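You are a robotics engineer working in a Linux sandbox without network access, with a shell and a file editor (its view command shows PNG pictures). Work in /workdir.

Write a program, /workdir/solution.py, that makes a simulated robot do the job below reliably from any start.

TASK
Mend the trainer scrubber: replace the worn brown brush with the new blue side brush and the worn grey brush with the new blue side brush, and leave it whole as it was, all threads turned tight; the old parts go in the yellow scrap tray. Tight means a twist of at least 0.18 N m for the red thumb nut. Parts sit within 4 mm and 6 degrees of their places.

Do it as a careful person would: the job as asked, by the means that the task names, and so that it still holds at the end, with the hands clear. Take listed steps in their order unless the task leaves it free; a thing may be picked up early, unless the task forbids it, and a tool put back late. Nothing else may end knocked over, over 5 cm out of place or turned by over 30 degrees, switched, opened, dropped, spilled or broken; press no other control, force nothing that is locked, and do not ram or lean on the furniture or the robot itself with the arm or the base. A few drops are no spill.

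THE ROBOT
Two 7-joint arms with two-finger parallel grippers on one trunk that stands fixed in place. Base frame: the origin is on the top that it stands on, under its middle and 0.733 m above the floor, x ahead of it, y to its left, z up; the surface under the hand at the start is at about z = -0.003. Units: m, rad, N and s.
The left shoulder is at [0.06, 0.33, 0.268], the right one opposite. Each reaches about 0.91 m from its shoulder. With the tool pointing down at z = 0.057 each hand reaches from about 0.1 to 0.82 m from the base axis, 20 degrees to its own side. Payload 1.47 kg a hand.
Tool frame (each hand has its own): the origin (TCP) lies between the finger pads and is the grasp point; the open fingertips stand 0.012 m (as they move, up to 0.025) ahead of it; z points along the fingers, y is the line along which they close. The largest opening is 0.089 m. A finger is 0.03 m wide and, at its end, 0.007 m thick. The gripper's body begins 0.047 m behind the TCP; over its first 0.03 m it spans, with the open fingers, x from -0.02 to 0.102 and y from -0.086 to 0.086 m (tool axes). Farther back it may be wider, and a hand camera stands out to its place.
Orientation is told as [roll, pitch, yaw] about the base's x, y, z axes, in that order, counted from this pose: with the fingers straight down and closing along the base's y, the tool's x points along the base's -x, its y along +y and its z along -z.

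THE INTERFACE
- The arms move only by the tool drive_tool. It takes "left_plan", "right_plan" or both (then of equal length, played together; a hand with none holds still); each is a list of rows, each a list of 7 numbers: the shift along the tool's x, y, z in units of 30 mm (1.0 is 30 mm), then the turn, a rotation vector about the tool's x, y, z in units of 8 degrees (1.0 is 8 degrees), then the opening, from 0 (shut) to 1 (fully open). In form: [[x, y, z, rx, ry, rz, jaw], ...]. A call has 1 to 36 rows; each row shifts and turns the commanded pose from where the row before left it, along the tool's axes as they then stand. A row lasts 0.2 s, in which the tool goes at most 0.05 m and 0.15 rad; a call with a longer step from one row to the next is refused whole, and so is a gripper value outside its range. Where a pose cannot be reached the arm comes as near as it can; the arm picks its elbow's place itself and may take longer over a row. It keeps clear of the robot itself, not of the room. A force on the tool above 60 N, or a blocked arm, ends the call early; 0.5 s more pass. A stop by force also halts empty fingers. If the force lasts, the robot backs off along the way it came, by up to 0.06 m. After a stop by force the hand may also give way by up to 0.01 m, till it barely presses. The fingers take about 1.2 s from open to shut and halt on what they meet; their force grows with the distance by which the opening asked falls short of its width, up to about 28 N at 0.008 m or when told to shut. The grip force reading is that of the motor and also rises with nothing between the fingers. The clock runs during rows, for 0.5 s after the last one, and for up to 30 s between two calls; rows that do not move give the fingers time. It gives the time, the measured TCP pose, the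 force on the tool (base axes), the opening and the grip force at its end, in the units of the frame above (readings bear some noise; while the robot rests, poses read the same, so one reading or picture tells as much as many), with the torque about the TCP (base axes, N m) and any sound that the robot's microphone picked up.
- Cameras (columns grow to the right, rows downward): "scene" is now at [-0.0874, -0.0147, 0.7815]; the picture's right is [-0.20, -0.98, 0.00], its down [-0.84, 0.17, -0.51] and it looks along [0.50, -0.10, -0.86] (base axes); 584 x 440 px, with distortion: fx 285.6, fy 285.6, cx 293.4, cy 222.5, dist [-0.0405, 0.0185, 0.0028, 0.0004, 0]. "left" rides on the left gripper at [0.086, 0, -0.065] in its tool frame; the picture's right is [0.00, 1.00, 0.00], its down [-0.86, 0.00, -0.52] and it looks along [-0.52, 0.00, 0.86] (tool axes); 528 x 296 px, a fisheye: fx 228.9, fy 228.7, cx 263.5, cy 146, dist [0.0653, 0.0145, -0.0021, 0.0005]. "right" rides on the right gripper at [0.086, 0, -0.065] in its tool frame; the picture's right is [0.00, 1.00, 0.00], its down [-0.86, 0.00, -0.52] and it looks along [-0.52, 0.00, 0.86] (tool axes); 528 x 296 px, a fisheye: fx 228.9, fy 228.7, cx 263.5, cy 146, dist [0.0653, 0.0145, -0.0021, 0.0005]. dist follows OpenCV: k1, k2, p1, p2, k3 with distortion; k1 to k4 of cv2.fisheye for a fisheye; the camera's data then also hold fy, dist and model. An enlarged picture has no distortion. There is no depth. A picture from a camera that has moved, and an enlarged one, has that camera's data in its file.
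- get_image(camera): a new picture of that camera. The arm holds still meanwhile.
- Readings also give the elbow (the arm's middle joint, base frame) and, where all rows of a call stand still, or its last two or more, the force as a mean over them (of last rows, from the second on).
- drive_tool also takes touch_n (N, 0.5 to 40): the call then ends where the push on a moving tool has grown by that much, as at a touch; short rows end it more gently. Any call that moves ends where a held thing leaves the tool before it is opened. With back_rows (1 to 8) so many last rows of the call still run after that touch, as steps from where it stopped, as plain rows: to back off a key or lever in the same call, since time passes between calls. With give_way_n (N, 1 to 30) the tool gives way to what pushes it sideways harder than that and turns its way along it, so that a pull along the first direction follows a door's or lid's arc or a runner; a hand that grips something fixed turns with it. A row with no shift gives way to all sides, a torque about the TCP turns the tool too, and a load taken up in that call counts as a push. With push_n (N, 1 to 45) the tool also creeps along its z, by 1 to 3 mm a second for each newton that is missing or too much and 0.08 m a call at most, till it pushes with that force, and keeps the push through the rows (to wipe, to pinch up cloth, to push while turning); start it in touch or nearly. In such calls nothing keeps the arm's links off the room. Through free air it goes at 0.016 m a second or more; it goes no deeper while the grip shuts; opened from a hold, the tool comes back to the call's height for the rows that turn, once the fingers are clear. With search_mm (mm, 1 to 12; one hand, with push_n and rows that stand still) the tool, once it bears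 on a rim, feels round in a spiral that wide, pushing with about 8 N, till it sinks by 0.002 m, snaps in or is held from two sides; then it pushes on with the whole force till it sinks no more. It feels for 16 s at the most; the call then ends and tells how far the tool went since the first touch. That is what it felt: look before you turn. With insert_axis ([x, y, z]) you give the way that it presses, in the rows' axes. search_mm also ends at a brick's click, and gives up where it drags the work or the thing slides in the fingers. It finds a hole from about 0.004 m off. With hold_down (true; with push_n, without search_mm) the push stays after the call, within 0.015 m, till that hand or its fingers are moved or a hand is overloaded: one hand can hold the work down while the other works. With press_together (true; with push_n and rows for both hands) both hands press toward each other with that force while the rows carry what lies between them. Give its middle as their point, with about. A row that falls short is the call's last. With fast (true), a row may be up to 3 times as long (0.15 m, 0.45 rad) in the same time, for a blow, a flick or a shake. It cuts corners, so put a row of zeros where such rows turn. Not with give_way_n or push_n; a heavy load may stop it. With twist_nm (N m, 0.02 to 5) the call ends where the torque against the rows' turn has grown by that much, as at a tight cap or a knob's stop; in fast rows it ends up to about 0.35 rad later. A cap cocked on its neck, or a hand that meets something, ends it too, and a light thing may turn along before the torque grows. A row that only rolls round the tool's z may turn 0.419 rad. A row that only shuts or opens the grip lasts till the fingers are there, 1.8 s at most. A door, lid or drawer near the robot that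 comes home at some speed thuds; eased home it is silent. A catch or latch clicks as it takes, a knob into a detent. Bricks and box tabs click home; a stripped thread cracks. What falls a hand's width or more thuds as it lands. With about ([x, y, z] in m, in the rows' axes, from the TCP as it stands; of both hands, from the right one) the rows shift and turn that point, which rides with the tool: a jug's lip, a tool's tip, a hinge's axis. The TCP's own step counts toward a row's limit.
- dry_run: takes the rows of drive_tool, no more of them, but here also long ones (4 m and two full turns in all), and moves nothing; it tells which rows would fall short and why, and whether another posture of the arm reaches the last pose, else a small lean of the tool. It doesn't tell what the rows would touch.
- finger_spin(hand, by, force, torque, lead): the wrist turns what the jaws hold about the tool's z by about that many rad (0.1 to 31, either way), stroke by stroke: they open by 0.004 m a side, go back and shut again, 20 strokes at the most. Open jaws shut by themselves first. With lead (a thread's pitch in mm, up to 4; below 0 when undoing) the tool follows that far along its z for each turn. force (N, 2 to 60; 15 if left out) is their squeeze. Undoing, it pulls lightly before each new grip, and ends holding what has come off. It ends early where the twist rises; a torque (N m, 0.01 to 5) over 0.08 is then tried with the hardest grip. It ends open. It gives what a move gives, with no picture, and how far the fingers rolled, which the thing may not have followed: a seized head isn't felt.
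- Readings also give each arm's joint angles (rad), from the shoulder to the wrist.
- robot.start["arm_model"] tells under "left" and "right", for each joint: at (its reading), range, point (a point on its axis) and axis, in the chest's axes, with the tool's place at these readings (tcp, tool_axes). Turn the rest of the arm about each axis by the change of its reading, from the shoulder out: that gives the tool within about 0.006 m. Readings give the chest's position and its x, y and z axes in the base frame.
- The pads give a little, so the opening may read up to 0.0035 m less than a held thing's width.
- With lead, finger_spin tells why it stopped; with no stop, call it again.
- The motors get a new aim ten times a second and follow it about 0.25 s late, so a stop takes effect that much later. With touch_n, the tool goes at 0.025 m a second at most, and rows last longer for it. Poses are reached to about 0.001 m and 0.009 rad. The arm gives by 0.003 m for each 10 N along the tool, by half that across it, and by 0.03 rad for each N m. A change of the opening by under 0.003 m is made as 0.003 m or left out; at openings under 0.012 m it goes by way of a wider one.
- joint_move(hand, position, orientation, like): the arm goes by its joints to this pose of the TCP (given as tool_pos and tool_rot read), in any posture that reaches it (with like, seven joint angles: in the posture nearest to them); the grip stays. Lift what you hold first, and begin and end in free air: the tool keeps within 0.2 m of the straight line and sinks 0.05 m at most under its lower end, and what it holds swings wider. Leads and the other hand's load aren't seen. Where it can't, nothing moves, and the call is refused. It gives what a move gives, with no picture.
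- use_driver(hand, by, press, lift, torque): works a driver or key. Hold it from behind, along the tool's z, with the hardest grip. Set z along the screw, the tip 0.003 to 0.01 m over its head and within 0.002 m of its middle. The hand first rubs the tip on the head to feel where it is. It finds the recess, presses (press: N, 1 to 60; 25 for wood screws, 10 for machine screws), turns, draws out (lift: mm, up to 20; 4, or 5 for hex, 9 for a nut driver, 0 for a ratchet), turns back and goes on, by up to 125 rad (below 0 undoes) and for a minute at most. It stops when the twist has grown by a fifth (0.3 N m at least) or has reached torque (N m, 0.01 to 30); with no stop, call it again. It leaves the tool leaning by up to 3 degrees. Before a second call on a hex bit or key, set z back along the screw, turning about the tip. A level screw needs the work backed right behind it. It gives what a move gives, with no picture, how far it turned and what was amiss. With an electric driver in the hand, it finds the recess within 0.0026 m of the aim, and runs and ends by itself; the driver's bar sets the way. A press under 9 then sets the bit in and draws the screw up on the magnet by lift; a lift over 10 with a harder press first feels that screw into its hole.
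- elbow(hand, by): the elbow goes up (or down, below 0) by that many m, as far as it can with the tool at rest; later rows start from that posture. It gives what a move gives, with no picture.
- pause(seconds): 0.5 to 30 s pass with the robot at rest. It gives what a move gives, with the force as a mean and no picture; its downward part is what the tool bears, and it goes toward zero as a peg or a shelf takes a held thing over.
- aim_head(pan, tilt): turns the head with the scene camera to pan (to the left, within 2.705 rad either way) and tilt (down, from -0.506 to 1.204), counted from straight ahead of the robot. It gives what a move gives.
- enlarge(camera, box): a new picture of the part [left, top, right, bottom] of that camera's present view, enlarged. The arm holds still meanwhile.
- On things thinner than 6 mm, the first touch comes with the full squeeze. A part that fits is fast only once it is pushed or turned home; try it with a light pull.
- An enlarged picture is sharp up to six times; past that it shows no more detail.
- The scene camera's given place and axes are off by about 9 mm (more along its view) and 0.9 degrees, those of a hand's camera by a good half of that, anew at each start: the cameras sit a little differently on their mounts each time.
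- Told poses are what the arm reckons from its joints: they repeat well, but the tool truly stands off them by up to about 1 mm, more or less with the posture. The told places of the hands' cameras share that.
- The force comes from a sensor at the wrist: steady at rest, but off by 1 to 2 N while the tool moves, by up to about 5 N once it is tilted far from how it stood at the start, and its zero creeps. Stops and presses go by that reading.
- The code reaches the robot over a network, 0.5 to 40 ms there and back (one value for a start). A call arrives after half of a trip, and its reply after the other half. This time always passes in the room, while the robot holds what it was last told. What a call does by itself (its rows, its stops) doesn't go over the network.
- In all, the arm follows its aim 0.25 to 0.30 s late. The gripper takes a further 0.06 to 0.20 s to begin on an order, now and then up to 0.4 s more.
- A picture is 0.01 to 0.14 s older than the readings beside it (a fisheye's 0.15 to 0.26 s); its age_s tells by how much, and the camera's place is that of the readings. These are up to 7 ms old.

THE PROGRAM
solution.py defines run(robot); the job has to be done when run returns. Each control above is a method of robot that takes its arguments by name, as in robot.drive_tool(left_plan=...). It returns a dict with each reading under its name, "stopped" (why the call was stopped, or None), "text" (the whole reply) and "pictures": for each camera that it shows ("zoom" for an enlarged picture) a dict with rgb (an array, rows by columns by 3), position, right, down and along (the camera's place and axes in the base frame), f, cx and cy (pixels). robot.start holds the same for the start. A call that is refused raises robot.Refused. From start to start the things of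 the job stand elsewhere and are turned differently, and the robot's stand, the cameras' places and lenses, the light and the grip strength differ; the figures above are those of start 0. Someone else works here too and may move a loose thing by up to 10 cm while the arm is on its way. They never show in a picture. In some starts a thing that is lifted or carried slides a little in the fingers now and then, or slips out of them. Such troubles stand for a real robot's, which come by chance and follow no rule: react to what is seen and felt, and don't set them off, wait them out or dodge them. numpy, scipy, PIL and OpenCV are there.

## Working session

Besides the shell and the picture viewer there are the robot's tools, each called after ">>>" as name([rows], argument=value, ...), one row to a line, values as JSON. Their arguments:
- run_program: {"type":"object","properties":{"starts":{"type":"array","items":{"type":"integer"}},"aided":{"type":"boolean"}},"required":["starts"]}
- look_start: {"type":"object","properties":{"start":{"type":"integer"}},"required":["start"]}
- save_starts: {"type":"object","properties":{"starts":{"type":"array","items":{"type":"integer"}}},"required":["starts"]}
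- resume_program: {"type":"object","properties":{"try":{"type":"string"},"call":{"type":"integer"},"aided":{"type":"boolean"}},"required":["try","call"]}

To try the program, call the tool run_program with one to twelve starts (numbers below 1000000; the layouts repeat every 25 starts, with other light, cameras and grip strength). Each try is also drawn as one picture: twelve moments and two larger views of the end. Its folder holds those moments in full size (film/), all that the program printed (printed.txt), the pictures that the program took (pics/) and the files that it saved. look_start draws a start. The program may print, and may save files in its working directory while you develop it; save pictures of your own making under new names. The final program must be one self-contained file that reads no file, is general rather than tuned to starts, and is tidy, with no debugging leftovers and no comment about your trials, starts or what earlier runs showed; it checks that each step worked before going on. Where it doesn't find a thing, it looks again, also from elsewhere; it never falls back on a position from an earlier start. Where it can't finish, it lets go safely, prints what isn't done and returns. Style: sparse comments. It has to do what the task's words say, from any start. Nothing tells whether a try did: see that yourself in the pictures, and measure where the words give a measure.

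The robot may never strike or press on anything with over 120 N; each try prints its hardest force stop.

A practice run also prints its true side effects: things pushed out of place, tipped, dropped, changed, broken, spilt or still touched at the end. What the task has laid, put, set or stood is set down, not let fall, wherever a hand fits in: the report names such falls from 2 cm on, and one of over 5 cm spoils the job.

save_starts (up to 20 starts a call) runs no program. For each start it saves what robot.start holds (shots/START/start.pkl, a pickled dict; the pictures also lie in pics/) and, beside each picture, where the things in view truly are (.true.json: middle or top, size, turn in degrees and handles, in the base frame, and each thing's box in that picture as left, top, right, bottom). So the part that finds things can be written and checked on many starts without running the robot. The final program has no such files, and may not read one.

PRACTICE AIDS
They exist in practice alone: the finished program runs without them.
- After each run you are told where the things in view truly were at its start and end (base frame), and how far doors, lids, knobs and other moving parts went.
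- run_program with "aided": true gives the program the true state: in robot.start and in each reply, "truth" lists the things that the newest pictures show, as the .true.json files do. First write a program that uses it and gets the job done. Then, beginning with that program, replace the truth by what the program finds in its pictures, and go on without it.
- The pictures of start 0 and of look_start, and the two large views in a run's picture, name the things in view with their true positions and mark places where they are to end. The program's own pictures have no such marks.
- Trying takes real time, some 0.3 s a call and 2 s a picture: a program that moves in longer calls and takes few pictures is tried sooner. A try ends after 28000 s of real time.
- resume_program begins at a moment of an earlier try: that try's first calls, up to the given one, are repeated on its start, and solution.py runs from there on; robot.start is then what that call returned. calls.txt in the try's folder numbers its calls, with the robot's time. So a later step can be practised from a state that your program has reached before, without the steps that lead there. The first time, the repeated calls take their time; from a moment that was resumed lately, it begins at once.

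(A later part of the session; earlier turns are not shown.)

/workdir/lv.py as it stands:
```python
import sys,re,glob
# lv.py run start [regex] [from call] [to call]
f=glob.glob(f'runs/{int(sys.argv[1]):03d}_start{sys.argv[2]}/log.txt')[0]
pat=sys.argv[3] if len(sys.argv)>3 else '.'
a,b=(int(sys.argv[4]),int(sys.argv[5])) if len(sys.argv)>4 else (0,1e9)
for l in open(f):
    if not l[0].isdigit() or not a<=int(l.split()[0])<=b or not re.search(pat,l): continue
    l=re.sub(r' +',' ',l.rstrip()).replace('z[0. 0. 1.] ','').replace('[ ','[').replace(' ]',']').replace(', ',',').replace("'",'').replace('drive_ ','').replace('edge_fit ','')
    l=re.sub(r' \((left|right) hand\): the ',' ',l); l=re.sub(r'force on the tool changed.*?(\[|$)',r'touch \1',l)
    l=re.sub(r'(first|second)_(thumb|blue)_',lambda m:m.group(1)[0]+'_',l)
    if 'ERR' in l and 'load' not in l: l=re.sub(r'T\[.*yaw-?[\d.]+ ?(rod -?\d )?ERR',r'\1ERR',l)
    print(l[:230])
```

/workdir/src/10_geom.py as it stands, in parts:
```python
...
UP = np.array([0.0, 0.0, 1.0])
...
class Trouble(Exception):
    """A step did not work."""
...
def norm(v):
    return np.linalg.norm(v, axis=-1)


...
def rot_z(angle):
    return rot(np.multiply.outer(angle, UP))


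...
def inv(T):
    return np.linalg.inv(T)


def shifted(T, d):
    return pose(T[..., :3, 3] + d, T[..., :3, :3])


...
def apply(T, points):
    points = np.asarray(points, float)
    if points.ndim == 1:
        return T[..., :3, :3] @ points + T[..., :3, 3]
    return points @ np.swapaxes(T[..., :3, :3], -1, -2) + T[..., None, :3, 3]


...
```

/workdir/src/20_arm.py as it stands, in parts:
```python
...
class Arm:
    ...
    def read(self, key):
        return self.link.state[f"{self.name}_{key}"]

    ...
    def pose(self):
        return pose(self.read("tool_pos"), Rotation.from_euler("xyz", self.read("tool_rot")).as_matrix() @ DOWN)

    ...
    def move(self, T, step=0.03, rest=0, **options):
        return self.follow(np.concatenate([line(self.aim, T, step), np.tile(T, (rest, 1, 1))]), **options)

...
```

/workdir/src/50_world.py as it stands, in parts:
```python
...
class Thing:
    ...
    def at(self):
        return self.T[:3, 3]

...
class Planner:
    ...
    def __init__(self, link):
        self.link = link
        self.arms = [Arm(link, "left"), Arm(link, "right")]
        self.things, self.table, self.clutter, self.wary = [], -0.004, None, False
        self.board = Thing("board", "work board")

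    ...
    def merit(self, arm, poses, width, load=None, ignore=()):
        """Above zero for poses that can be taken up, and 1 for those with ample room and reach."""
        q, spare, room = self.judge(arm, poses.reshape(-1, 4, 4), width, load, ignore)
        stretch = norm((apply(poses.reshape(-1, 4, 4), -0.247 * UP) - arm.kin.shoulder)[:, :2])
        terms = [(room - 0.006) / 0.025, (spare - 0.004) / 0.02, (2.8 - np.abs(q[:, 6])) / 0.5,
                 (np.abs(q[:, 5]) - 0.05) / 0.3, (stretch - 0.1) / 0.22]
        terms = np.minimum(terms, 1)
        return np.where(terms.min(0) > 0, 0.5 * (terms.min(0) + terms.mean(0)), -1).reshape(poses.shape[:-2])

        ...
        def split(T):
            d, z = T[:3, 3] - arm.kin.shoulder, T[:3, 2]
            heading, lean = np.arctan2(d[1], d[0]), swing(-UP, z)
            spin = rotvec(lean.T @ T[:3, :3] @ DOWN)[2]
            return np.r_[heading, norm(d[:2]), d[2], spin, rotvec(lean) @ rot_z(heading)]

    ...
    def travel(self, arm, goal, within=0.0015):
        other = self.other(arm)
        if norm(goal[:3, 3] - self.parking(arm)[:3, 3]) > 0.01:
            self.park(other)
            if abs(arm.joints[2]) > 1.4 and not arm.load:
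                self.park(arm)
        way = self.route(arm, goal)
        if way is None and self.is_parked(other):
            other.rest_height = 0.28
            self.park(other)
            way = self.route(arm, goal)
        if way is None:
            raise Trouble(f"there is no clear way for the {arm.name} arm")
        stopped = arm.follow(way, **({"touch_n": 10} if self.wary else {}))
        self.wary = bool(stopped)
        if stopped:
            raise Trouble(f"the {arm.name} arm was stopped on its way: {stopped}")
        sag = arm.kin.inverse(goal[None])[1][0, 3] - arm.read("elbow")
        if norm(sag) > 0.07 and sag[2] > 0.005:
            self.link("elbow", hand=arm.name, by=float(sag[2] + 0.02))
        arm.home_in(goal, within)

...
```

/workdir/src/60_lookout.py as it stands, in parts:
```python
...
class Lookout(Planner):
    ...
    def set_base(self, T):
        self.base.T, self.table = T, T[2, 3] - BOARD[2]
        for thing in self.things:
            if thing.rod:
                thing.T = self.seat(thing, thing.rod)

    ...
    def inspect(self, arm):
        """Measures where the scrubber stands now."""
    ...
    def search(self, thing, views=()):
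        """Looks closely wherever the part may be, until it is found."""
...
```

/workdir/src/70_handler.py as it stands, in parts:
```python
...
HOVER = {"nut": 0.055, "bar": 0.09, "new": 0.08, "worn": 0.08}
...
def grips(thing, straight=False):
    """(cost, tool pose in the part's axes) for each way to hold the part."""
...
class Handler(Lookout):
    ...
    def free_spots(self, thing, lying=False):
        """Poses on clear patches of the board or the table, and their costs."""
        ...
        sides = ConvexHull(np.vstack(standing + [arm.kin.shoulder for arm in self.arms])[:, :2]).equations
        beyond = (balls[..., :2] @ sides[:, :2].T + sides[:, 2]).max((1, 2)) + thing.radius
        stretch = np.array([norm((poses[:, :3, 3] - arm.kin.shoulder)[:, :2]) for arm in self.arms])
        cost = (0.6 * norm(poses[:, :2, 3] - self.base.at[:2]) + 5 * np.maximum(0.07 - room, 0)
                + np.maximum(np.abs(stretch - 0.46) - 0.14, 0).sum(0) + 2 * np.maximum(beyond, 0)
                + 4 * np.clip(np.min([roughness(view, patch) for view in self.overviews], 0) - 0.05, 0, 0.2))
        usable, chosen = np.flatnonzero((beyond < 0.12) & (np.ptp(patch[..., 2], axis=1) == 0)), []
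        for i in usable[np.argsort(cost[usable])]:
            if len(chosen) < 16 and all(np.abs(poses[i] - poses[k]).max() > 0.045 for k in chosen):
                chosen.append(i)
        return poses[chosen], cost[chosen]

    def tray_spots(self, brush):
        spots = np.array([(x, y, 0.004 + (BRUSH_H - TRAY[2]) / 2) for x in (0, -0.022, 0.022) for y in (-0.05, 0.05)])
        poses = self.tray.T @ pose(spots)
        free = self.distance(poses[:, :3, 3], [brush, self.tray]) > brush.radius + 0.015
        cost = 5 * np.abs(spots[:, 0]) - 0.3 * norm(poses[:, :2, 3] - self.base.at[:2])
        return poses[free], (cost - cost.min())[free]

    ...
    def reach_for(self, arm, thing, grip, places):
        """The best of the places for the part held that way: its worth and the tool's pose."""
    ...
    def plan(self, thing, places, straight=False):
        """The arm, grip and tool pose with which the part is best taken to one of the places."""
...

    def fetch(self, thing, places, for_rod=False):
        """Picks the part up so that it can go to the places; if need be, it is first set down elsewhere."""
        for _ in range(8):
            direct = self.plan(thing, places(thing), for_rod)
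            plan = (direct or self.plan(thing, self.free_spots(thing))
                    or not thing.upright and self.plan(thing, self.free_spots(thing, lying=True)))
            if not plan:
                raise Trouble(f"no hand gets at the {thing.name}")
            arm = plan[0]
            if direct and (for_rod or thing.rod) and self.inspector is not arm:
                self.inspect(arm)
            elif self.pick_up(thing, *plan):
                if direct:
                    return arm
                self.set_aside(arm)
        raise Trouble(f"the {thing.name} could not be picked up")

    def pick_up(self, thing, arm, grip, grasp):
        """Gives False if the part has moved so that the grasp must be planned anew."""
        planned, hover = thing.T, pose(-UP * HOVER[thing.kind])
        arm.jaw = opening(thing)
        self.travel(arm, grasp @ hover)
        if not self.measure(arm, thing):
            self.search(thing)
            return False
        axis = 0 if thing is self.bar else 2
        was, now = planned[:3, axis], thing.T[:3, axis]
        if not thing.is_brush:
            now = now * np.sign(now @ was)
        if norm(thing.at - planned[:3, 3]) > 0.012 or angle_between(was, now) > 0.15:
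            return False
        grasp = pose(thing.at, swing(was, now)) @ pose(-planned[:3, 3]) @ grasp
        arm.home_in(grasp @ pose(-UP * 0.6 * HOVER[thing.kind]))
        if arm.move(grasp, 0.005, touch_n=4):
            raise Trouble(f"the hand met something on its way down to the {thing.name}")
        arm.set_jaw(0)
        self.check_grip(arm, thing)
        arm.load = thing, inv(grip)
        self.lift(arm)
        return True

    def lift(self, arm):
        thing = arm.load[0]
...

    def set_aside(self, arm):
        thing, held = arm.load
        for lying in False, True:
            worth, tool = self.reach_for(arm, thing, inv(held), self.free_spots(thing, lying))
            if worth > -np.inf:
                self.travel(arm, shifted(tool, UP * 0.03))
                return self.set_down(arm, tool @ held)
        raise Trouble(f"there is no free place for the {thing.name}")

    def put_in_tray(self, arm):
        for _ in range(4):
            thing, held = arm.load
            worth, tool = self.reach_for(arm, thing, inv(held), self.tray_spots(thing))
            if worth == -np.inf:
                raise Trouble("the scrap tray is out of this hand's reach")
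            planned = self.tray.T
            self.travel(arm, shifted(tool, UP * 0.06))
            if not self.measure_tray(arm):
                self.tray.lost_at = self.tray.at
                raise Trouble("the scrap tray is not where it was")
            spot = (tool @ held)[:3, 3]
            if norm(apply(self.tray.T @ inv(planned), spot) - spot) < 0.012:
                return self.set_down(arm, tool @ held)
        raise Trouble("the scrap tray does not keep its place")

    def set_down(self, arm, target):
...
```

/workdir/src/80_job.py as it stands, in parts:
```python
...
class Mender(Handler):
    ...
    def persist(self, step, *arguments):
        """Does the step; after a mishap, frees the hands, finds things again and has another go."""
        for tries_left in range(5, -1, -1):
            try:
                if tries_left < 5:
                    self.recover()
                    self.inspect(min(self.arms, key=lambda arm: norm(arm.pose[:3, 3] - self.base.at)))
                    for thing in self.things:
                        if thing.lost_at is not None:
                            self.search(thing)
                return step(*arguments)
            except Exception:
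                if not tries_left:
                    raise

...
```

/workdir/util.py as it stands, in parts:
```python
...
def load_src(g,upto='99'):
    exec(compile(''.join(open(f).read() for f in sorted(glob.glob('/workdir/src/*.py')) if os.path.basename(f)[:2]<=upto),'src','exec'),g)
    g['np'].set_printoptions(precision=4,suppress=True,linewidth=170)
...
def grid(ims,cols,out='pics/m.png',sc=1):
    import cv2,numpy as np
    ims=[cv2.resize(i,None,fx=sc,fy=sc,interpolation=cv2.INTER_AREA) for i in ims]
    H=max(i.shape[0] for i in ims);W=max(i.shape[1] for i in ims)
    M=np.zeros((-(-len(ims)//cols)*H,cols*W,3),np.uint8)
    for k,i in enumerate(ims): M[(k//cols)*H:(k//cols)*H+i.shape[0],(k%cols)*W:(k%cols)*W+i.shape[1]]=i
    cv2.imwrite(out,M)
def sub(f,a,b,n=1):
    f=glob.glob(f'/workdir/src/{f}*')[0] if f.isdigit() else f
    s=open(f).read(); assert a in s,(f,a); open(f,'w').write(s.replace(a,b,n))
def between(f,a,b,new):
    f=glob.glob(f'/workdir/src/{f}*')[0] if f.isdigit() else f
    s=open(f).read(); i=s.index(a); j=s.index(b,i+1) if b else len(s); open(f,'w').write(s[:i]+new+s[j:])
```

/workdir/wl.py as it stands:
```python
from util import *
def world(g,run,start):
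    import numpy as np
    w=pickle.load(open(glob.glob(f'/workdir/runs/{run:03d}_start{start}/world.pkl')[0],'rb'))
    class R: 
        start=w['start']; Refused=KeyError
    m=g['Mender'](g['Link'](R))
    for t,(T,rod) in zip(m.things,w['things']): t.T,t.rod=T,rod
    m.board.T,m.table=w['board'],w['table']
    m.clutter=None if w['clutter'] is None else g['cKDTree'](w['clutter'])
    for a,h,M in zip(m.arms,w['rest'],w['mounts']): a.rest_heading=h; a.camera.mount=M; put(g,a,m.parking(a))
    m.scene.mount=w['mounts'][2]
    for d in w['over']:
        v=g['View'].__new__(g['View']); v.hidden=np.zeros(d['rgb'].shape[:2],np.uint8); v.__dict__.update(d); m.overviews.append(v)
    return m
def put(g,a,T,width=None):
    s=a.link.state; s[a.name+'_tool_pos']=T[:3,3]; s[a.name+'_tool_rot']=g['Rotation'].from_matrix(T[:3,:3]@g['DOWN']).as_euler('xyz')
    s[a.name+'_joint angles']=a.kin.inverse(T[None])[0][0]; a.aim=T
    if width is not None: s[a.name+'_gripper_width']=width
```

```bash
cd /workdir; cat src/30_view.py
```

```text
# ---------------------------------------------------------------- pictures

class View:
    """A picture with its camera; mount is the camera's correction in its own axes."""

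    def __init__(self, picture, mount=np.eye(4), gain=np.ones(3)):
        self.rgb, self.gain = np.ascontiguousarray(picture["rgb"], np.uint8), gain
        axes = np.column_stack([picture[k] for k in ("right", "down", "along")])
        self.told = pose(picture["position"], rot(rotvec(axes)))
        self.T = self.told @ mount
        self.f = np.array([picture["f"], picture.get("fy", picture["f"])])
        self.c = np.array([picture["cx"], picture["cy"]])
        self.model, self.k = picture.get("model"), picture.get("dist")
        self.size = np.array(self.rgb.shape[1::-1])
        self.hidden = np.zeros(self.rgb.shape[:2], np.uint8)

    @property
    def eye(self):
        return self.T[:3, 3]

    def distort(self, p):
        if self.model is None:
            return p
        k, r2 = self.k, np.sum(p * p, -1, keepdims=True)
        if self.model == "fisheye":
            return p * (1 + r2 * (k[0] + r2 * (k[1] + r2 * (k[2] + r2 * k[3]))))
        tangent = np.array([k[3], k[2]])
        return p * (1 + r2 * (k[0] + r2 * (k[1] + r2 * k[4])) + 2 * (p @ tangent)[..., None]) + r2 * tangent

    def project(self, points):
        q = (np.asarray(points) - self.eye) @ self.T[:3, :3]
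        if self.model == "fisheye":
            p = unit(q[..., :2]) * np.arctan2(norm(q[..., :2]), q[..., 2])[..., None]
        else:
            p = q[..., :2] / np.maximum(q[..., 2:], 1e-3)
        return self.distort(p) * self.f + self.c

    def ray(self, pixels):
        seen = (np.asarray(pixels, float) - self.c) / self.f
        p = seen.copy()
        for _ in range(12):
            p += 0.8 * (seen - self.distort(p))
        if self.model == "fisheye":
            a = norm(p)[..., None]
            q = np.concatenate([unit(p) * np.sin(a), np.cos(a)], -1)
        else:
            q = unit(np.concatenate([p, np.ones_like(p[..., :1])], -1))
        return q @ self.T[:3, :3].T

    def on_level(self, pixels, z):
        d = self.ray(pixels)
        return self.eye + d * ((z - self.eye[2]) / np.minimum(d[..., 2:], -1e-3))

    def hide(self, distance):
        """Marks the pixels that show the bodies with that distance function."""
        rays = self.ray(np.stack(np.meshgrid(*(np.arange(1.5, n, 4) for n in self.size)), -1))
        depth = np.full(rays.shape[:2], 0.05)
        for _ in range(25):
            gap = distance(self.eye + rays * depth[..., None])
            depth += np.where(gap > 0.002, np.minimum(gap, 1), 0)
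        self.hidden |= cv2.resize((gap <= 0.002).astype(np.uint8), tuple(self.size))

    def shows(self, pixels):
        return np.all((pixels >= 2) & (pixels <= self.size - 3), -1) & (sample(self.hidden, pixels) == 0)

    def scale(self, point):
        """Pixels for each metre at that point."""
        d = unit(point - self.eye)
        across = unit(np.cross(d, self.T[:3, 2] + 1e-6))
        return norm(self.project(point + 1e-3 * across) - self.project(point)) * 1e3


class Camera:
    def __init__(self, link, name, arm=None):
        self.link, self.name, self.arm = link, name, arm
        self.mount = np.eye(4)
        self.picture = link.state["pictures"][name]
        self.balance(self.picture)
        if arm:
            self.on_tool = inv(arm.pose) @ View(self.picture).told

    def balance(self, picture):
        """Takes the commonest hue, that of the grey table and walls, for neutral."""
        rgb = cv2.blur(np.asarray(picture["rgb"], np.float32), (5, 5))[::3, ::3].reshape(-1, 3)
        rgb = np.log(rgb[(rgb.min(1) > 35) & (rgb.max(1) < 240)])
        chroma = rgb - rgb.mean(1, keepdims=True)
        cast = np.median(chroma, 0)
        for _ in range(8):
            cast = np.average(chroma, 0, np.exp(-(norm(chroma - cast) / 0.07) ** 2) + 1e-9)
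        self.gain = np.exp(-cast)

    def expect(self, T=None):
        """The camera's geometry as it stands, or with the tool at T."""
        view = View(self.picture, self.mount, self.gain)
        if self.arm:
            view.T = (self.arm.pose if T is None else T) @ self.on_tool @ self.mount
        return view

    def wide(self):
        self.link.settle()
        self.picture = self.link("get_image", camera=self.name)["pictures"][self.name]
        return View(self.picture, self.mount, self.gain)

    def zoom(self, point, radius):
        self.link.settle()
        view = self.expect()
        half = np.minimum(max(radius * view.scale(point), 24), view.size / 2)
        centre = np.clip(view.project(point), half, view.size - half)
        box = np.r_[centre - half, centre + half].round().astype(int).tolist()
        return View(self.link("enlarge", camera=self.name, box=box)["pictures"]["zoom"], self.mount, self.gain)

    def calibrate(self, sights, leeway):
        """Corrects the mount from (view, where a point seemed, where it is); gives the points' level shift."""
        seen = [apply(inv(view.T), seemed) for view, seemed, _ in sights]

        def misfit(u):
            gaps = [u]
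            for (view, _, point), q in zip(sights, seen):
                gap = apply(inv(nudged(view.told, u[:6] * spread)), point + np.r_[u[6:] * leeway, 0]) - q
                gaps.append((gap - 0.8 * unit(q) * (gap @ unit(q))) / (0.0002 + 0.001 * norm(q)))
            return np.concatenate(gaps)

        spread = np.repeat([0.007, 0.012], 3)
        fit = least_squares(misfit, np.zeros(8), loss="soft_l1", f_scale=2)
        self.mount = nudged(np.eye(4), fit.x[:6] * spread)
        return np.r_[fit.x[6:] * leeway, 0]


def sample(image, pixels):
    flat = np.asarray(pixels, np.float32).reshape(-1, 2)
    grid = np.resize(flat, (-(-len(flat) // 1024), 1024, 2))
    values = cv2.remap(image, grid, None, cv2.INTER_LINEAR, borderMode=cv2.BORDER_CONSTANT)
    return values.reshape((-1,) + image.shape[2:])[:len(flat)].reshape(np.shape(pixels)[:-1] + image.shape[2:])
```

```bash
cd /workdir; python lv.py 18 43 . 220 262 | cut -c1-170 | grep -v travel | head -50; python - <<'E'
import cv2
from util import *
d='runs/018_start43/pics/'
grid([cv2.imread(d+f) for f in ('249_left.png','250_zoom.png','269_right.png','272_zoom.png')],2)
E
```

```text
220 342s < measure = False rod 0 ERR nut [249. -29.1 136.5] yaw -173.3 tilt 0/0.0
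220 342s > head_sweep
230 354s < head_sweep = (View,View,View)
230 354s > look_at [0.5874 0.3315 0.031] 0.17
232 360s . elbow r {hand: right,by: 0.06174865784421672} [0.5027,0.2289,0.14] F [-0.8,-0.5,0.2] T [0.03,-0.08,-0.03] w 0.0889 j [0.894,3.061]
232 360s < look_at = right
232 360s > measure right s_nut
235 361s < nut_edges = (T[0.6181 0.3572 -0.011] yaw11.9,0.3854)
236 361s < nut_edges = (T[0.4816 0.3835 0.0084] yaw8.7,0.42)
236 361s > lying_fit right s_nut T[0.4273 0.3342 0.0691] z[0.972 -0.237 0.] yaw166.3
237 361s < lying_fit = T[0.43 0.3279 0.0717] z[0.964 -0.265 0.] yaw164.6
237 361s < measure = True rod 0 ERR nut [142. 280.9 60.7] yaw -8.4 tilt 0/90.0
237 361s > unscrew s_nut
237 361s > persist take_off_bar
237 361s > take_off_bar
237 361s > fetch tie_bar free_spots
237 361s > plan tie_bar (arr(16,4,4),arr(16,)) False
237 361s < plan = (right,T[0. 0. 0.0194] z[0. 0. -1.] yaw180.0,T[0.4648 0.0182 0.1509] z[0. 0. -1.] yaw0.0)
237 361s > inspect right
239 369s . elbow r {hand: right,by: 0.10063790757041045} [0.4638,-0.0009,0.2389] F [0.2,-0.2,0.3] T [0.03,0.02,-0.01] w 0.0889 j [0.894,-0.75]
242 371s < scrubber_edges = (T[0.4648 0.0189 0.003] yaw-0.2,0.5658)
243 371s < stud_edges = (T[0.394 0.02 0.0775] yaw-0.2,0.4883)
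244 371s < stud_edges = (T[0.5369 0.0184 0.0775] yaw-0.2,0.5369)
244 371s < inspect = View ERR base [0.5 1.2 0.5] yaw -0.6 tilt 0/0.0
244 371s > plan tie_bar (arr(16,4,4),arr(16,)) False
244 371s < plan = (right,T[0. 0. 0.0194] z[0. 0. -1.] yaw180.0,T[0.4655 0.0192 0.1509] z[0. 0. -1.] yaw-0.6)
244 371s > pick_up tie_bar right T[0. 0. 0.0194] z[0. 0. -1.] yaw180.0 T[0.4655 0.0192 0.1509] z[0. 0. -1.] yaw-0.6
245 375s > measure right tie_bar
247 376s < bar_edges = (T[0.4651 0.0185 0.1317] yaw-0.4,0.6308)
247 376s < measure = True rod -1 ERR bar [0.1 0.5 0.7] yaw -0.4 tilt 0/0.0
251 382s . r {touch_n: 4} [0.4653,0.0182,0.1506] F [-0.4,-0.2,-0.1] T [0.02,-0.06,0.0] w 0.0456 j [0.618,0.887]
252 383s > lift right
253 386s . r {touch_n: 10} [0.4657,0.0181,0.1949] F [0.0,-0.4,-1.5] T [0.06,-0.02,0.0] w 0.0258 j [0.634,0.855]
253 386s > measure_load right
255 387s < bar_edges = (T[0.4647 0.0183 0.1753] z[0.001 0.002 1.] yaw179.5,0.6028)
255 387s < bar_edges = (T[0.4644 0.0183 0.1748] z[0.005 0.002 1.] yaw179.5,0.6153)
255 387s < measure_load = True T[-0.0009 -0.0002 0.0191] z[0.001 0. -1.] yaw180.0ERR bar [0.7 0.3 1.3] yaw 179.5 tilt 0/0.1
255 387s < pick_up = True
255 387s < fetch = right
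255 387s > set_aside right
256 392s > set_down right T[0.1453 0.0027 -0.0015] z[-0. 0. 1.] yaw-90.6
256 392s > measure_load right
258 394s < bar_edges = (T[0.1462 0.0023 0.0282] z[0. 0.004 1.] yaw-91.0,0.5998)
258 394s < bar_edges = (T[0.1462 0.0023 0.0281] z[0. 0.005 1.] yaw-91.0,0.5977)
258 394s < measure_load = True T[-0.001 0.0001 0.0195] z[0.007 0. -1.] yaw-179.9ERR bar [0.2 0.3 0.2] yaw 180.0 tilt 0/0.2
260 396s . r {touch_n: 3.5} [0.1459,0.0039,0.0257] F [0.0,-0.2,-1.4] T [0.01,-0.02,0.01] w 0.0258 j [0.96,-0.147]
261 398s . r {touch_n: 3.5} [0.1455,0.0039,0.0185] F [0.0,-0.4,-1.2] T [0.06,-0.03,0.0] w 0.0258 j [0.974,-0.04] row 6 touch 
261 398s > measure_load right
```

View /workdir/pics/m.png

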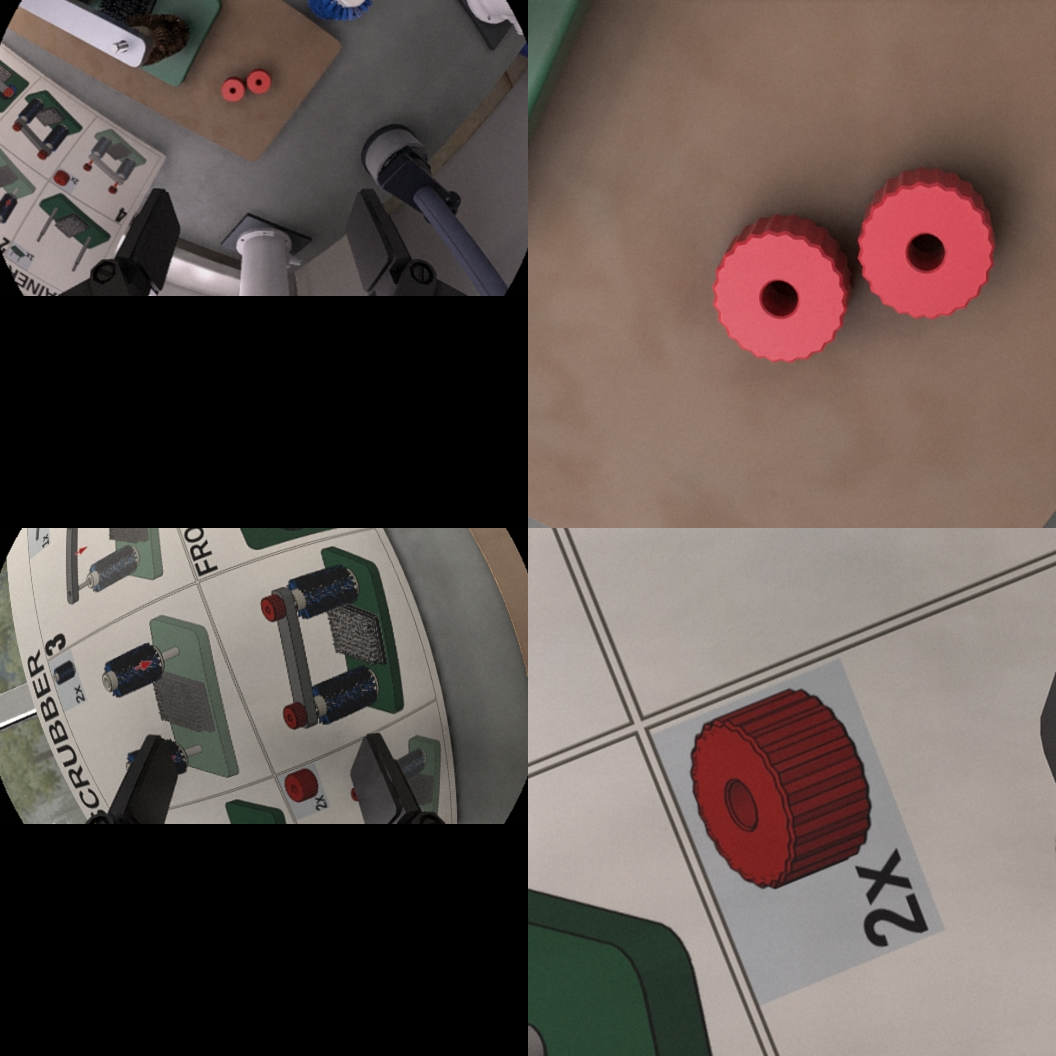

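```bash
cd /workdir; python lv.py 18 30 'plan =|set_aside|!!|travel right|measure =|lift' | tail -32 | cut -c1-200 | head -22; echo; python lv.py 18 37 'plan =|set_down|!!|measure =' | tail -50 | head -14 | cut -c1-200
```

```text
366 556s > set_aside right
366 556s > travel right T[0.2818 0.1787 0.0594] z[0. 0. -1.] yaw145.6
366 556s !! travel there is no clear way for the right arm
366 556s !! set_aside there is no clear way for the right arm
366 556s !! recover there is no clear way for the right arm
367 560s > set_aside right
367 560s > travel right T[0.2818 0.1787 0.0594] z[0. 0. -1.] yaw145.6
367 560s !! travel there is no clear way for the right arm
367 560s !! set_aside there is no clear way for the right arm
367 560s !! recover there is no clear way for the right arm
368 563s > set_aside right
368 563s > travel right T[0.2818 0.1787 0.0594] z[0. 0. -1.] yaw145.6
368 563s !! travel there is no clear way for the right arm
368 563s !! set_aside there is no clear way for the right arm
368 563s !! recover there is no clear way for the right arm
369 567s > set_aside right
369 567s > travel right T[0.2818 0.1787 0.0594] z[0. 0. -1.] yaw145.6
369 567s !! travel there is no clear way for the right arm
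369 567s !! set_aside there is no clear way for the right arm
369 567s !! recover there is no clear way for the right arm
370 570s > set_aside right
370 570s > travel right T[0.2818 0.1787 0.0594] z[0. 0. -1.] yaw145.6

527 730s > set_down left T[0.0853 -0.1272 0.0412] z[-0. -0. 1.] yaw15.7
551 757s > set_down left T[0.0853 -0.1272 0.0412] z[-0. 0. 1.] yaw15.7
574 783s > set_down left T[0.0853 -0.1272 0.0412] z[-0. -0. 1.] yaw15.7
598 810s > set_down left T[0.0853 -0.1272 0.0412] z[0. -0. 1.] yaw15.7
622 836s > set_down left T[0.0853 -0.1272 0.0412] yaw15.7
646 863s > set_down left T[0.0853 -0.1272 0.0412] z[0. -0. 1.] yaw15.7
668 888s > set_down left T[0.0853 -0.1272 0.0412] yaw15.7
680 900s !! fetch the first blue brush could not be picked up
680 900s !! put_on the first blue brush could not be picked up
699 925s > set_down left T[0.0851 -0.1271 0.0412] z[-0. -0. 1.] yaw15.8
723 952s > set_down left T[0.0851 -0.1271 0.0412] z[0. -0. 1.] yaw15.8
748 979s > set_down left T[0.0851 -0.1271 0.0412] yaw15.8
772 1006s > set_down left T[0.0851 -0.1271 0.0412] z[-0. -0. 1.] yaw15.8
796 1033s > set_down left T[0.0851 -0.1271 0.0412] yaw15.8
```

```bash
cd /workdir; python lv.py 18 30 'plan|set_aside|!!|travel|< measure|lift|search' 335 366 | cut -c1-200 | head -24; python - <<'E'
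from wl import *
load_src(globals())
for s in 30,37:
    m=world(globals(),18,s)
    print(s,[(t.name[:8],t.at.round(3),t.T[:3,2].round(2) if not t.upright else '') for t in m.things if t.kind in('base','new','tray')], np.degrees(np.arctan2(m.base.T[1,0],m.base.T[0,0])))
import cv2
grid([cv2.imread(f'runs/018_start{s}/pics/000_scene.png') for s in (30,37)],2,sc=0.85)
E
```

```text
335 500s > lift right
338 508s < measure_load = True T[-0.0001 -0.0002 0.0371] z[-0.006 0. -1.] yaw-180.0ERR worn [0.1 -0.1 0.8] yaw -119.6 tilt 0/0.4
338 508s > travel right T[0.5872 -0.3608 0.149] z[-0.006 -0.001 -1.] yaw10.5
341 513s < measure_tray right = True
342 513s < measure_load = True T[-0.0002 0.0001 0.0372] z[-0.003 0. -1.] yaw-180.0ERR worn [-0.1 0.1 1.2] yaw -119.5 tilt 0/0.4
347 521s < measure_load = True T[-0.0003 0.0001 0.0371] z[-0.004 -0.001 -1.] yaw-180.0ERR worn [0.3 -0.1 0.7] yaw -119.6 tilt 0/0.3
352 526s < measure = True rod 0 ERR worn [0.3 0.1 0.7] yaw -119.5 tilt 0/0.3
352 526s > plan s_brush (arr(1,4,4),0) True
352 526s > plan s_brush (arr(16,4,4),arr(16,))
352 526s > plan s_brush (arr(16,4,4),arr(16,))
352 526s < plan = (right,T[0.004 0. 0.01] z[-1. 0. -0.] yaw180.0,T[-0.0096 -0.1781 0.029] z[0.219 -0.138 -0.966] yaw-122.3)
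352 526s > travel right T[-0.0271 -0.167 0.1063] z[0.219 -0.138 -0.966] yaw-122.3
358 542s < measure = True rod 0 ERR new [0.1 0.9 -0.4] yaw 89.6 tilt 90/90.0
363 550s > lift right
364 551s < measure_load = False T[-0.01 0. 0.004] z[1. 0. -0.] yaw180.0ERR new [0.3 -0.5 24.3] yaw 178.2 tilt 90/89.7
364 551s > set_aside right
364 551s > travel right T[0.2818 0.1787 0.0594] z[0. 0. -1.] yaw145.6
364 551s > travel left T[0.3655 0.1209 0.5481] z[0. 0. -1.] yaw-34.4 0.005
365 553s !! travel there is no clear way for the right arm
365 553s !! set_aside there is no clear way for the right arm
365 553s !! fetch there is no clear way for the right arm
365 553s !! put_on there is no clear way for the right arm
366 556s > set_aside right
366 556s > travel right T[0.2818 0.1787 0.0594] z[0. 0. -1.] yaw145.6
30 [('scrubber', array([ 0.281, -0.183,  0.009]), ''), ('scrap tr', array([ 0.559, -0.402,  0.017]), ''), ('first bl', array([ 0.412, -0.259,  0.061]), ''), ('second b', array([-0.003, -0.17 ,  0.025]), array([-0.53, -0.85,  0.  ]))] -39.823115978114025
37 [('scrubber', array([0.282, 0.155, 0.003]), ''), ('scrap tr', array([ 0.328, -0.238,  0.011]), ''), ('first bl', array([0.234, 0.35 , 0.054]), ''), ('second b', array([0.369, 0.37 , 0.054]), '')] -89.26620358530603
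```

View /workdir/pics/m.png

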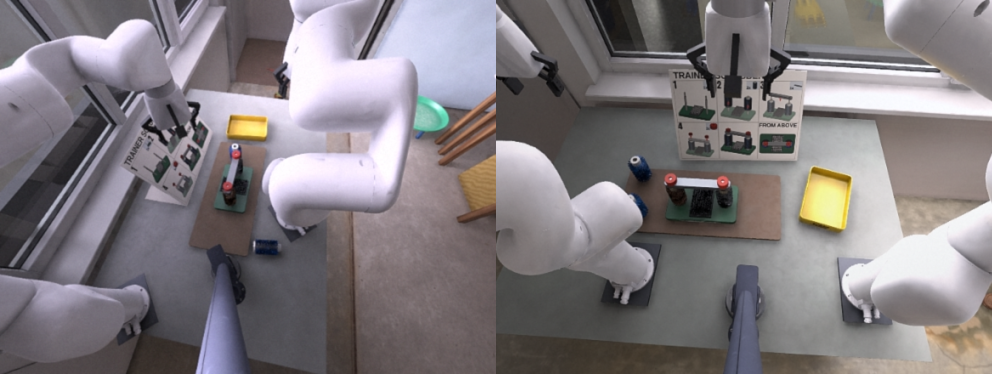

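```bash
cd /workdir; cat > t_r.py <<'E'
from wl import *
load_src(globals())
m=world(globals(),18,30)
L,R=m.arms
for t in m.nuts+[m.bar]: t.rod=0
import re
log=open('runs/018_start30/log.txt').read().split('\n')
print([l[:140] for l in log if 'set_down' in l])
print([l[:200] for l in log if l.startswith('364') or l.startswith('363')][:3])
b=m.new[1]
for t in m.nuts+[m.bar]+m.worn: t.T=shifted(m.tray.T,UP*0.02); t.rod=0
m.new[0].rod=-1; m.set_base(m.base.T)
t0=time.time()
sp=m.free_spots(b); print(len(sp[0]), sp[0][:,:2,3].round(2).tolist())
print(m.plan(b,sp), time.time()-t0)
for c,g in grips(b):
    print(round(c,2),g[:3,2].round(2),g[2,3].round(3),[(round(m.reach_for(a,b,g,(b.T[None],0))[0],2),round(m.reach_for(a,b,g,sp)[0],2)) for a in m.arms])
E
python t_r.py | grep -v '\[(-inf, [^)]*), (-inf' | sed 's/np.float64//g' | cut -c1-900 | grep -v '\[((-inf), ([^)]*)), ((-inf'
```

```text
['146 223s    > set_down right T[ 0.1529 -0.0239  0.0179] z[0. 0. 1.] yaw-99.8', '212 336s    > set_down right T[ 0.3961 -0.3569  0.0179] z[ 0. -0.  1.] yaw110.2', '243 378s    > set_down right T[0.179  0.134  0.0049] z[-0.  0.  1.] yaw140.5', '275 421s    > set_down right T[ 0.5311 -0.4434  0.0519] z[ 0. -0.  1.] yaw160.7', '341 513s    > set_down right T[ 0.5868 -0.3607  0.0519] z[0. 0. 1.] yaw-169.5']
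['363 550s     > lift right', "364 551s      . drive_ r {'touch_n': 10} [-0.0089, -0.1794, 0.0522] F [0.3, -0.3, -1.5] T [0.02, 0.03, 0.0] w 0.0555 j [0.3, -2.072]  ", '364 551s      > measure_load right']
16 [[0.15, 0.0], [0.13, -0.05], [0.21, 0.11], [0.09, -0.1], [0.12, 0.13], [0.18, 0.16], [0.07, 0.12], [0.25, 0.16], [0.4, -0.36], [0.23, -0.37], [0.3, -0.41], [0.22, 0.21], [0.12, 0.19], [0.35, -0.45], [0.3, 0.19], [0.23, -0.43]]
None 0.8639194965362549
0.34 [-1.  0. -0.] 0.01 [((-inf), (-inf)), ((0.48), (-inf))]
0.34 [ 1.  0. -0.] 0.01 [((-inf), (-inf)), ((0.21), (-inf))]
```

```bash
cd /workdir; cp -r src src_bak_018; python - <<'E'
from util import *
sub('50','''        self.things, self.table, self.clutter, self.wary = [], -0.004, None, False
''','''        self.things, self.shunned, self.table, self.clutter, self.wary = [], [], -0.004, None, False
''')
sub('50','''        terms = np.minimum(terms, 1)
''','''        for T in (T for hand, T in self.shunned if hand is arm):
            apart = inv(T) @ poses.reshape(-1, 4, 4)
            terms[0][(norm(apart[:, :3, 3]) < 0.04) & (np.trace(apart, axis1=1, axis2=2) > 3.6)] = -1
        terms = np.minimum(terms, 1)
''')
sub('50','''        if way is None:
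            raise Trouble(f"there is no clear way for the {arm.name} arm")
''','''        if way is None:
            self.shunned.append((arm, goal))
            raise NoWay(f"there is no clear way for the {arm.name} arm")
''')
sub('70','len(chosen) < 16','len(chosen) < 24')
between('70','    def fetch(self','    def pick_up','''    def stages(self, thing, onward, straight, lying):
        """The free spots from which the part could be taken on to those places."""
        (poses, cost), here, good = self.free_spots(thing, lying), thing.T, []
        for thing.T in poses:
            good.append(self.plan(thing, onward, straight) is not None)
        thing.T = here
        return poses[good], cost[good]

    def fetch(self, thing, places, for_rod=False):
        """Picks the part up so that it can go to the places; if need be, it is first set down elsewhere."""
        for _ in range(12):
            goals = places(thing)
            plan = direct = self.plan(thing, goals, for_rod)
            for straight, lying in (for_rod, False), (False, not thing.upright):
                if not plan:
                    goals = self.stages(thing, goals, straight, lying)
                    plan = self.plan(thing, goals)
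            if not plan:
                self.shunned.clear()
                raise Trouble(f"no hand gets at the {thing.name}")
            arm = plan[0]
            with contextlib.suppress(NoWay):
                if direct and (for_rod or thing.rod) and self.inspector is not arm:
                    self.inspect(arm)
                else:
                    self.pick_up(thing, *plan)
            if arm.load and direct:
                return arm
            if arm.load:
                self.set_aside(arm, goals)
        raise Trouble(f"the {thing.name} could not be picked up")

''')
sub('70','''        """Gives False if the part has moved so that the grasp must be planned anew."""''','''        """Leaves the hand empty if the part has moved so that the grasp must be planned anew."""''')
sub('70','''            self.search(thing)
            return False
        axis''','''            return self.search(thing)
        axis''')
sub('70','''> 0.15:
            return False
''','''> 0.15:
            return
''')
sub('70','''        if arm.move(grasp, 0.005, touch_n=4):
            raise''','''        if arm.move(grasp, 0.005, touch_n=4):
            self.shunned += [(arm, T) for T in grasp @ pose(R=rot_z([0, np.pi])) if not thing.rod]
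            for other in self.things:
                if other.kind in HOVER and not other.rod and norm(other.at - thing.at) < 0.15:
                    other.lost_at = other.at
            raise''')
sub('70','''        self.lift(arm)
        return True

    def lift''','''        self.lift(arm)

    def lift''')
between('70','    def set_aside(self','            if not self.measure_tray','''    def carry(self, arm, places, height):
        """Brings the held part over the best place that there is a way to; gives that place."""
        thing, held = arm.load
        for _ in range(12):
            worth, tool = self.reach_for(arm, thing, inv(held), places)
            if worth == -np.inf:
                break
            with contextlib.suppress(NoWay):
                self.travel(arm, shifted(tool, UP * height))
                return tool @ held
        raise NoWay(f"the {arm.name} hand finds no place for the {thing.name}")

    def set_aside(self, arm, *preferred):
        thing = arm.load[0]
        for places in itertools.chain(preferred, (self.free_spots(thing, lying) for lying in (False, True))):
            with contextlib.suppress(NoWay):
                return self.set_down(arm, self.carry(arm, places, 0.03))
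        raise Trouble(f"there is no free place for the {thing.name}")

    def put_in_tray(self, arm):
        for _ in range(4):
            planned, target = self.tray.T, self.carry(arm, self.tray_spots(arm.load[0]), 0.06)
''')
sub('70','''            spot = (tool @ held)[:3, 3]
            if norm(apply(self.tray.T @ inv(planned), spot) - spot) < 0.012:
                return self.set_down(arm, tool @ held)''','''            if norm((self.tray.T @ inv(planned) @ target - target)[:3, 3]) < 0.012:
                return self.set_down(arm, target)''')
sub('80','''        for tries_left in range(5, -1, -1):''','''        self.shunned.clear()
        for tries_left in range(5, -1, -1):''')
E
grep -n "class Trouble" -A4 src/*.py; sed -n '/^class Link/,$p' src/20_arm.py
```

```text
src/10_geom.py:29:class Trouble(Exception):
src/10_geom.py-30-    """A step did not work."""
src/10_geom.py-31-
src/10_geom.py-32-
src/10_geom.py-33-# ---------------------------------------------------------------- geometry
class Link:
    """The robot's controls, with the newest readings kept."""

    def __init__(self, robot):
        self.robot, self.state, self.at_rest = robot, dict(robot.start), True

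    def __call__(self, control, **arguments):
        try:
            reply = getattr(self.robot, control)(**arguments)
        except self.robot.Refused as refusal:
            raise Trouble(f"{control} was refused: {refusal}")
        if "clock" in reply:
            self.state.update(reply)
        self.at_rest = control in ("pause", "get_image", "enlarge")
        return reply

    def settle(self):
        if not self.at_rest:
            self("pause", seconds=0.6)


class Arm:
    def __init__(self, link, name):
        self.link, self.name = link, name
        state = link.state
        chest = pose(state["chest position"], np.array(state["chest axes"]).T)
        self.kin = Kinematics(state["arm_model"][name], chest)
        self.side = np.sign(self.kin.shoulder[1])
        self.aim, self.jaw = self.pose, min(self.width, SPAN)
        self.load, self.rest_heading, self.rest_height = None, 0.0, 0.2
        self.camera = Camera(link, name, self)

    def read(self, key):
        return self.link.state[f"{self.name}_{key}"]

    @property
    def pose(self):
        return pose(self.read("tool_pos"), Rotation.from_euler("xyz", self.read("tool_rot")).as_matrix() @ DOWN)

    @property
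    def width(self):
        return self.read("gripper_width")

    @property
    def joints(self):
        return np.array(self.read("joint angles"))

    def distance(self, points):
        return arm_distance(points, self.pose, self.kin.forward(self.joints[None])[1], self.width)

    def rows(self, poses):
        steps = inv(np.concatenate([self.aim[None], poses[:-1]])) @ poses
        rows = np.c_[steps[:, :3, 3] / 0.03, np.degrees(rotvec(steps[:, :3, :3])) / 8]
        return [row + [float(self.jaw / SPAN)] for row in rows.round(6).tolist()]

    def follow(self, poses, **options):
        """Drives through the poses; gives the reason if the arm was stopped."""
        poses = np.asarray(poses)
        for i in range(0, len(poses), 36):
            part = poses[i:i + 36]
            stopped = self.link("drive_tool", **{f"{self.name}_plan": self.rows(part)}, **options)["stopped"]
            yielded = stopped or "push_n" in options or "give_way_n" in options
            self.aim = self.pose if yielded else part[-1].copy()
            if stopped and "left the tool" in stopped:
                raise Trouble(f"a part slipped out of the {self.name} hand")
            if stopped:
                return stopped
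            off = inv(self.pose) @ self.aim
            if norm(off[:3, 3]) > 0.015 or norm(rotvec(off[:3, :3])) > 0.2:
                self.aim = self.pose
                raise Trouble(f"the {self.name} arm fell short of its goal")
        return None

    def move(self, T, step=0.03, rest=0, **options):
        return self.follow(np.concatenate([line(self.aim, T, step), np.tile(T, (rest, 1, 1))]), **options)

    def shift(self, d, step=0.03, **options):
        return self.move(shifted(self.aim, d), step, **options)

    def roll(self, angle, advance=0.0, turn=0.4, **options):
        s = np.linspace(0, 1, int(np.ceil(abs(angle) / turn)) + 1)[1:]
        if len(s):
            return self.follow(self.aim @ pose(np.outer(s, UP) * advance, rot_z(s * angle)), **options)

    def home_in(self, T, within=0.0005, tries=3):
        """Takes out what the arm is off by, in free air."""
        for _ in range(tries):
            off = inv(self.pose) @ T
            if norm(off[:3, 3]) < within and norm(rotvec(off[:3, :3])) < 14 * within:
                break
            self.aim = self.pose
            self.move(T)

    @property
    def wrist(self):
        """How far the downward hand is rolled from the middle of its range."""
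        return wrap(np.arctan2(self.aim[1, 0], self.aim[0, 0]) - self.heading(self.aim[:3, 3]))

    def heading(self, point):
        return np.arctan2(*(point - self.kin.shoulder)[1::-1])

    def above(self, point, wrist=0.0):
        """The pose with the fingers straight down and the wrist rolled that far."""
        return pose(point, rot_z(self.heading(point) + np.pi + wrist) @ DOWN)

    def set_jaw(self, width):
        self.jaw = float(np.clip(width, 0, SPAN))
        return self.follow([self.aim])
```

```bash
cd /workdir; python - <<'E'
import re,glob,numpy as np
from collections import defaultdict
S=defaultdict(list)
for f in glob.glob('runs/01[5-8]_*/log.txt'):
    L=open(f).read().split('\n')
    for a,b in zip(L,L[1:]):
        if '< measure ' in b and 'True' in b and 'edge_fit' in a:
            m=re.search(r'ERR (\w+) \[([^\]]*)\]',b)
            if not m: continue
            e=np.array(m[2].split(),float); sc=float(re.search(r', ([-\d.e]+)\)',a)[1])
            S[m[1]].append((sc,np.abs(e).max(),f[5:18],b.split()[0]))
for k,v in S.items():
    v.sort(); print(k,len(v),np.percentile([x[0] for x in v],[5,25,50]).round(2),v[:6],sorted(v,key=lambda x:-x[1])[:3])
E
```

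```text
new 254 [0.61 0.71 0.78] [(0.4768, np.float64(3.6), '017_start24/l', '376'), (0.5516, np.float64(1.4), '016_start8/lo', '411'), (0.5731, np.float64(0.6), '018_start30/l', '94'), (0.5777, np.float64(1.1), '016_start3/lo', '461'), (0.5785, np.float64(0.5), '017_start1/lo', '481'), (0.582, np.float64(1.2), '016_start3/lo', '493')] [(0.5983, np.float64(15.4), '017_start1/lo', '93'), (0.4768, np.float64(3.6), '017_start24/l', '376'), (0.5973, np.float64(3.5), '016_start2/lo', '94')]
nut 110 [0.56 0.59 0.6 ] [(0.5477, np.float64(0.7), '017_start2/lo', '410'), (0.5552, np.float64(1.6), '017_start1/lo', '186'), (0.5565, np.float64(0.7), '017_start2/lo', '155'), (0.5598, np.float64(1.7), '017_start1/lo', '519'), (0.5599, np.float64(1.9), '017_start24/l', '487'), (0.5611, np.float64(1.8), '016_start0/lo', '635')] [(0.5679, np.float64(2.4), '017_start7/lo', '515'), (0.5613, np.float64(2.3), '016_start1/lo', '173'), (0.5914, np.float64(2.3), '017_start2/lo', '216')]
bar 81 [0.59 0.64 0.69] [(0.5462, np.float64(2.4), '017_start1/lo', '511'), (0.5559, np.float64(4.6), '016_start8/lo', '443'), (0.5582, np.float64(5.3), '016_start0/lo', '511'), (0.5749, np.float64(3.6), '018_start38/l', '406'), (0.5855, np.float64(2.9), '018_start46/l', '452'), (0.5865, np.float64(2.9), '018_start41/l', '419')] [(0.5582, np.float64(5.3), '016_start0/lo', '511'), (0.5559, np.float64(4.6), '016_start8/lo', '443'), (0.5904, np.float64(3.9), '016_start8/lo', '249')]
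worn 201 [0.61 0.69 0.71] [(0.5279, np.float64(0.7), '018_start30/l', '352'), (0.5531, np.float64(1.3), '016_start8/lo', '371'), (0.5619, np.float64(0.7), '017_start17/l', '405'), (0.5857, np.float64(1.4), '016_start8/lo', '297'), (0.593, np.float64(0.3), '018_start37/l', '295'), (0.5965, np.float64(1.1), '016_start8/lo', '350')] [(0.6866, np.float64(216.0), '016_start2/lo', '303'), (0.6906, np.float64(215.9), '016_start2/lo', '306'), (0.6806, np.float64(215.7), '016_start2/lo', '322')]
```

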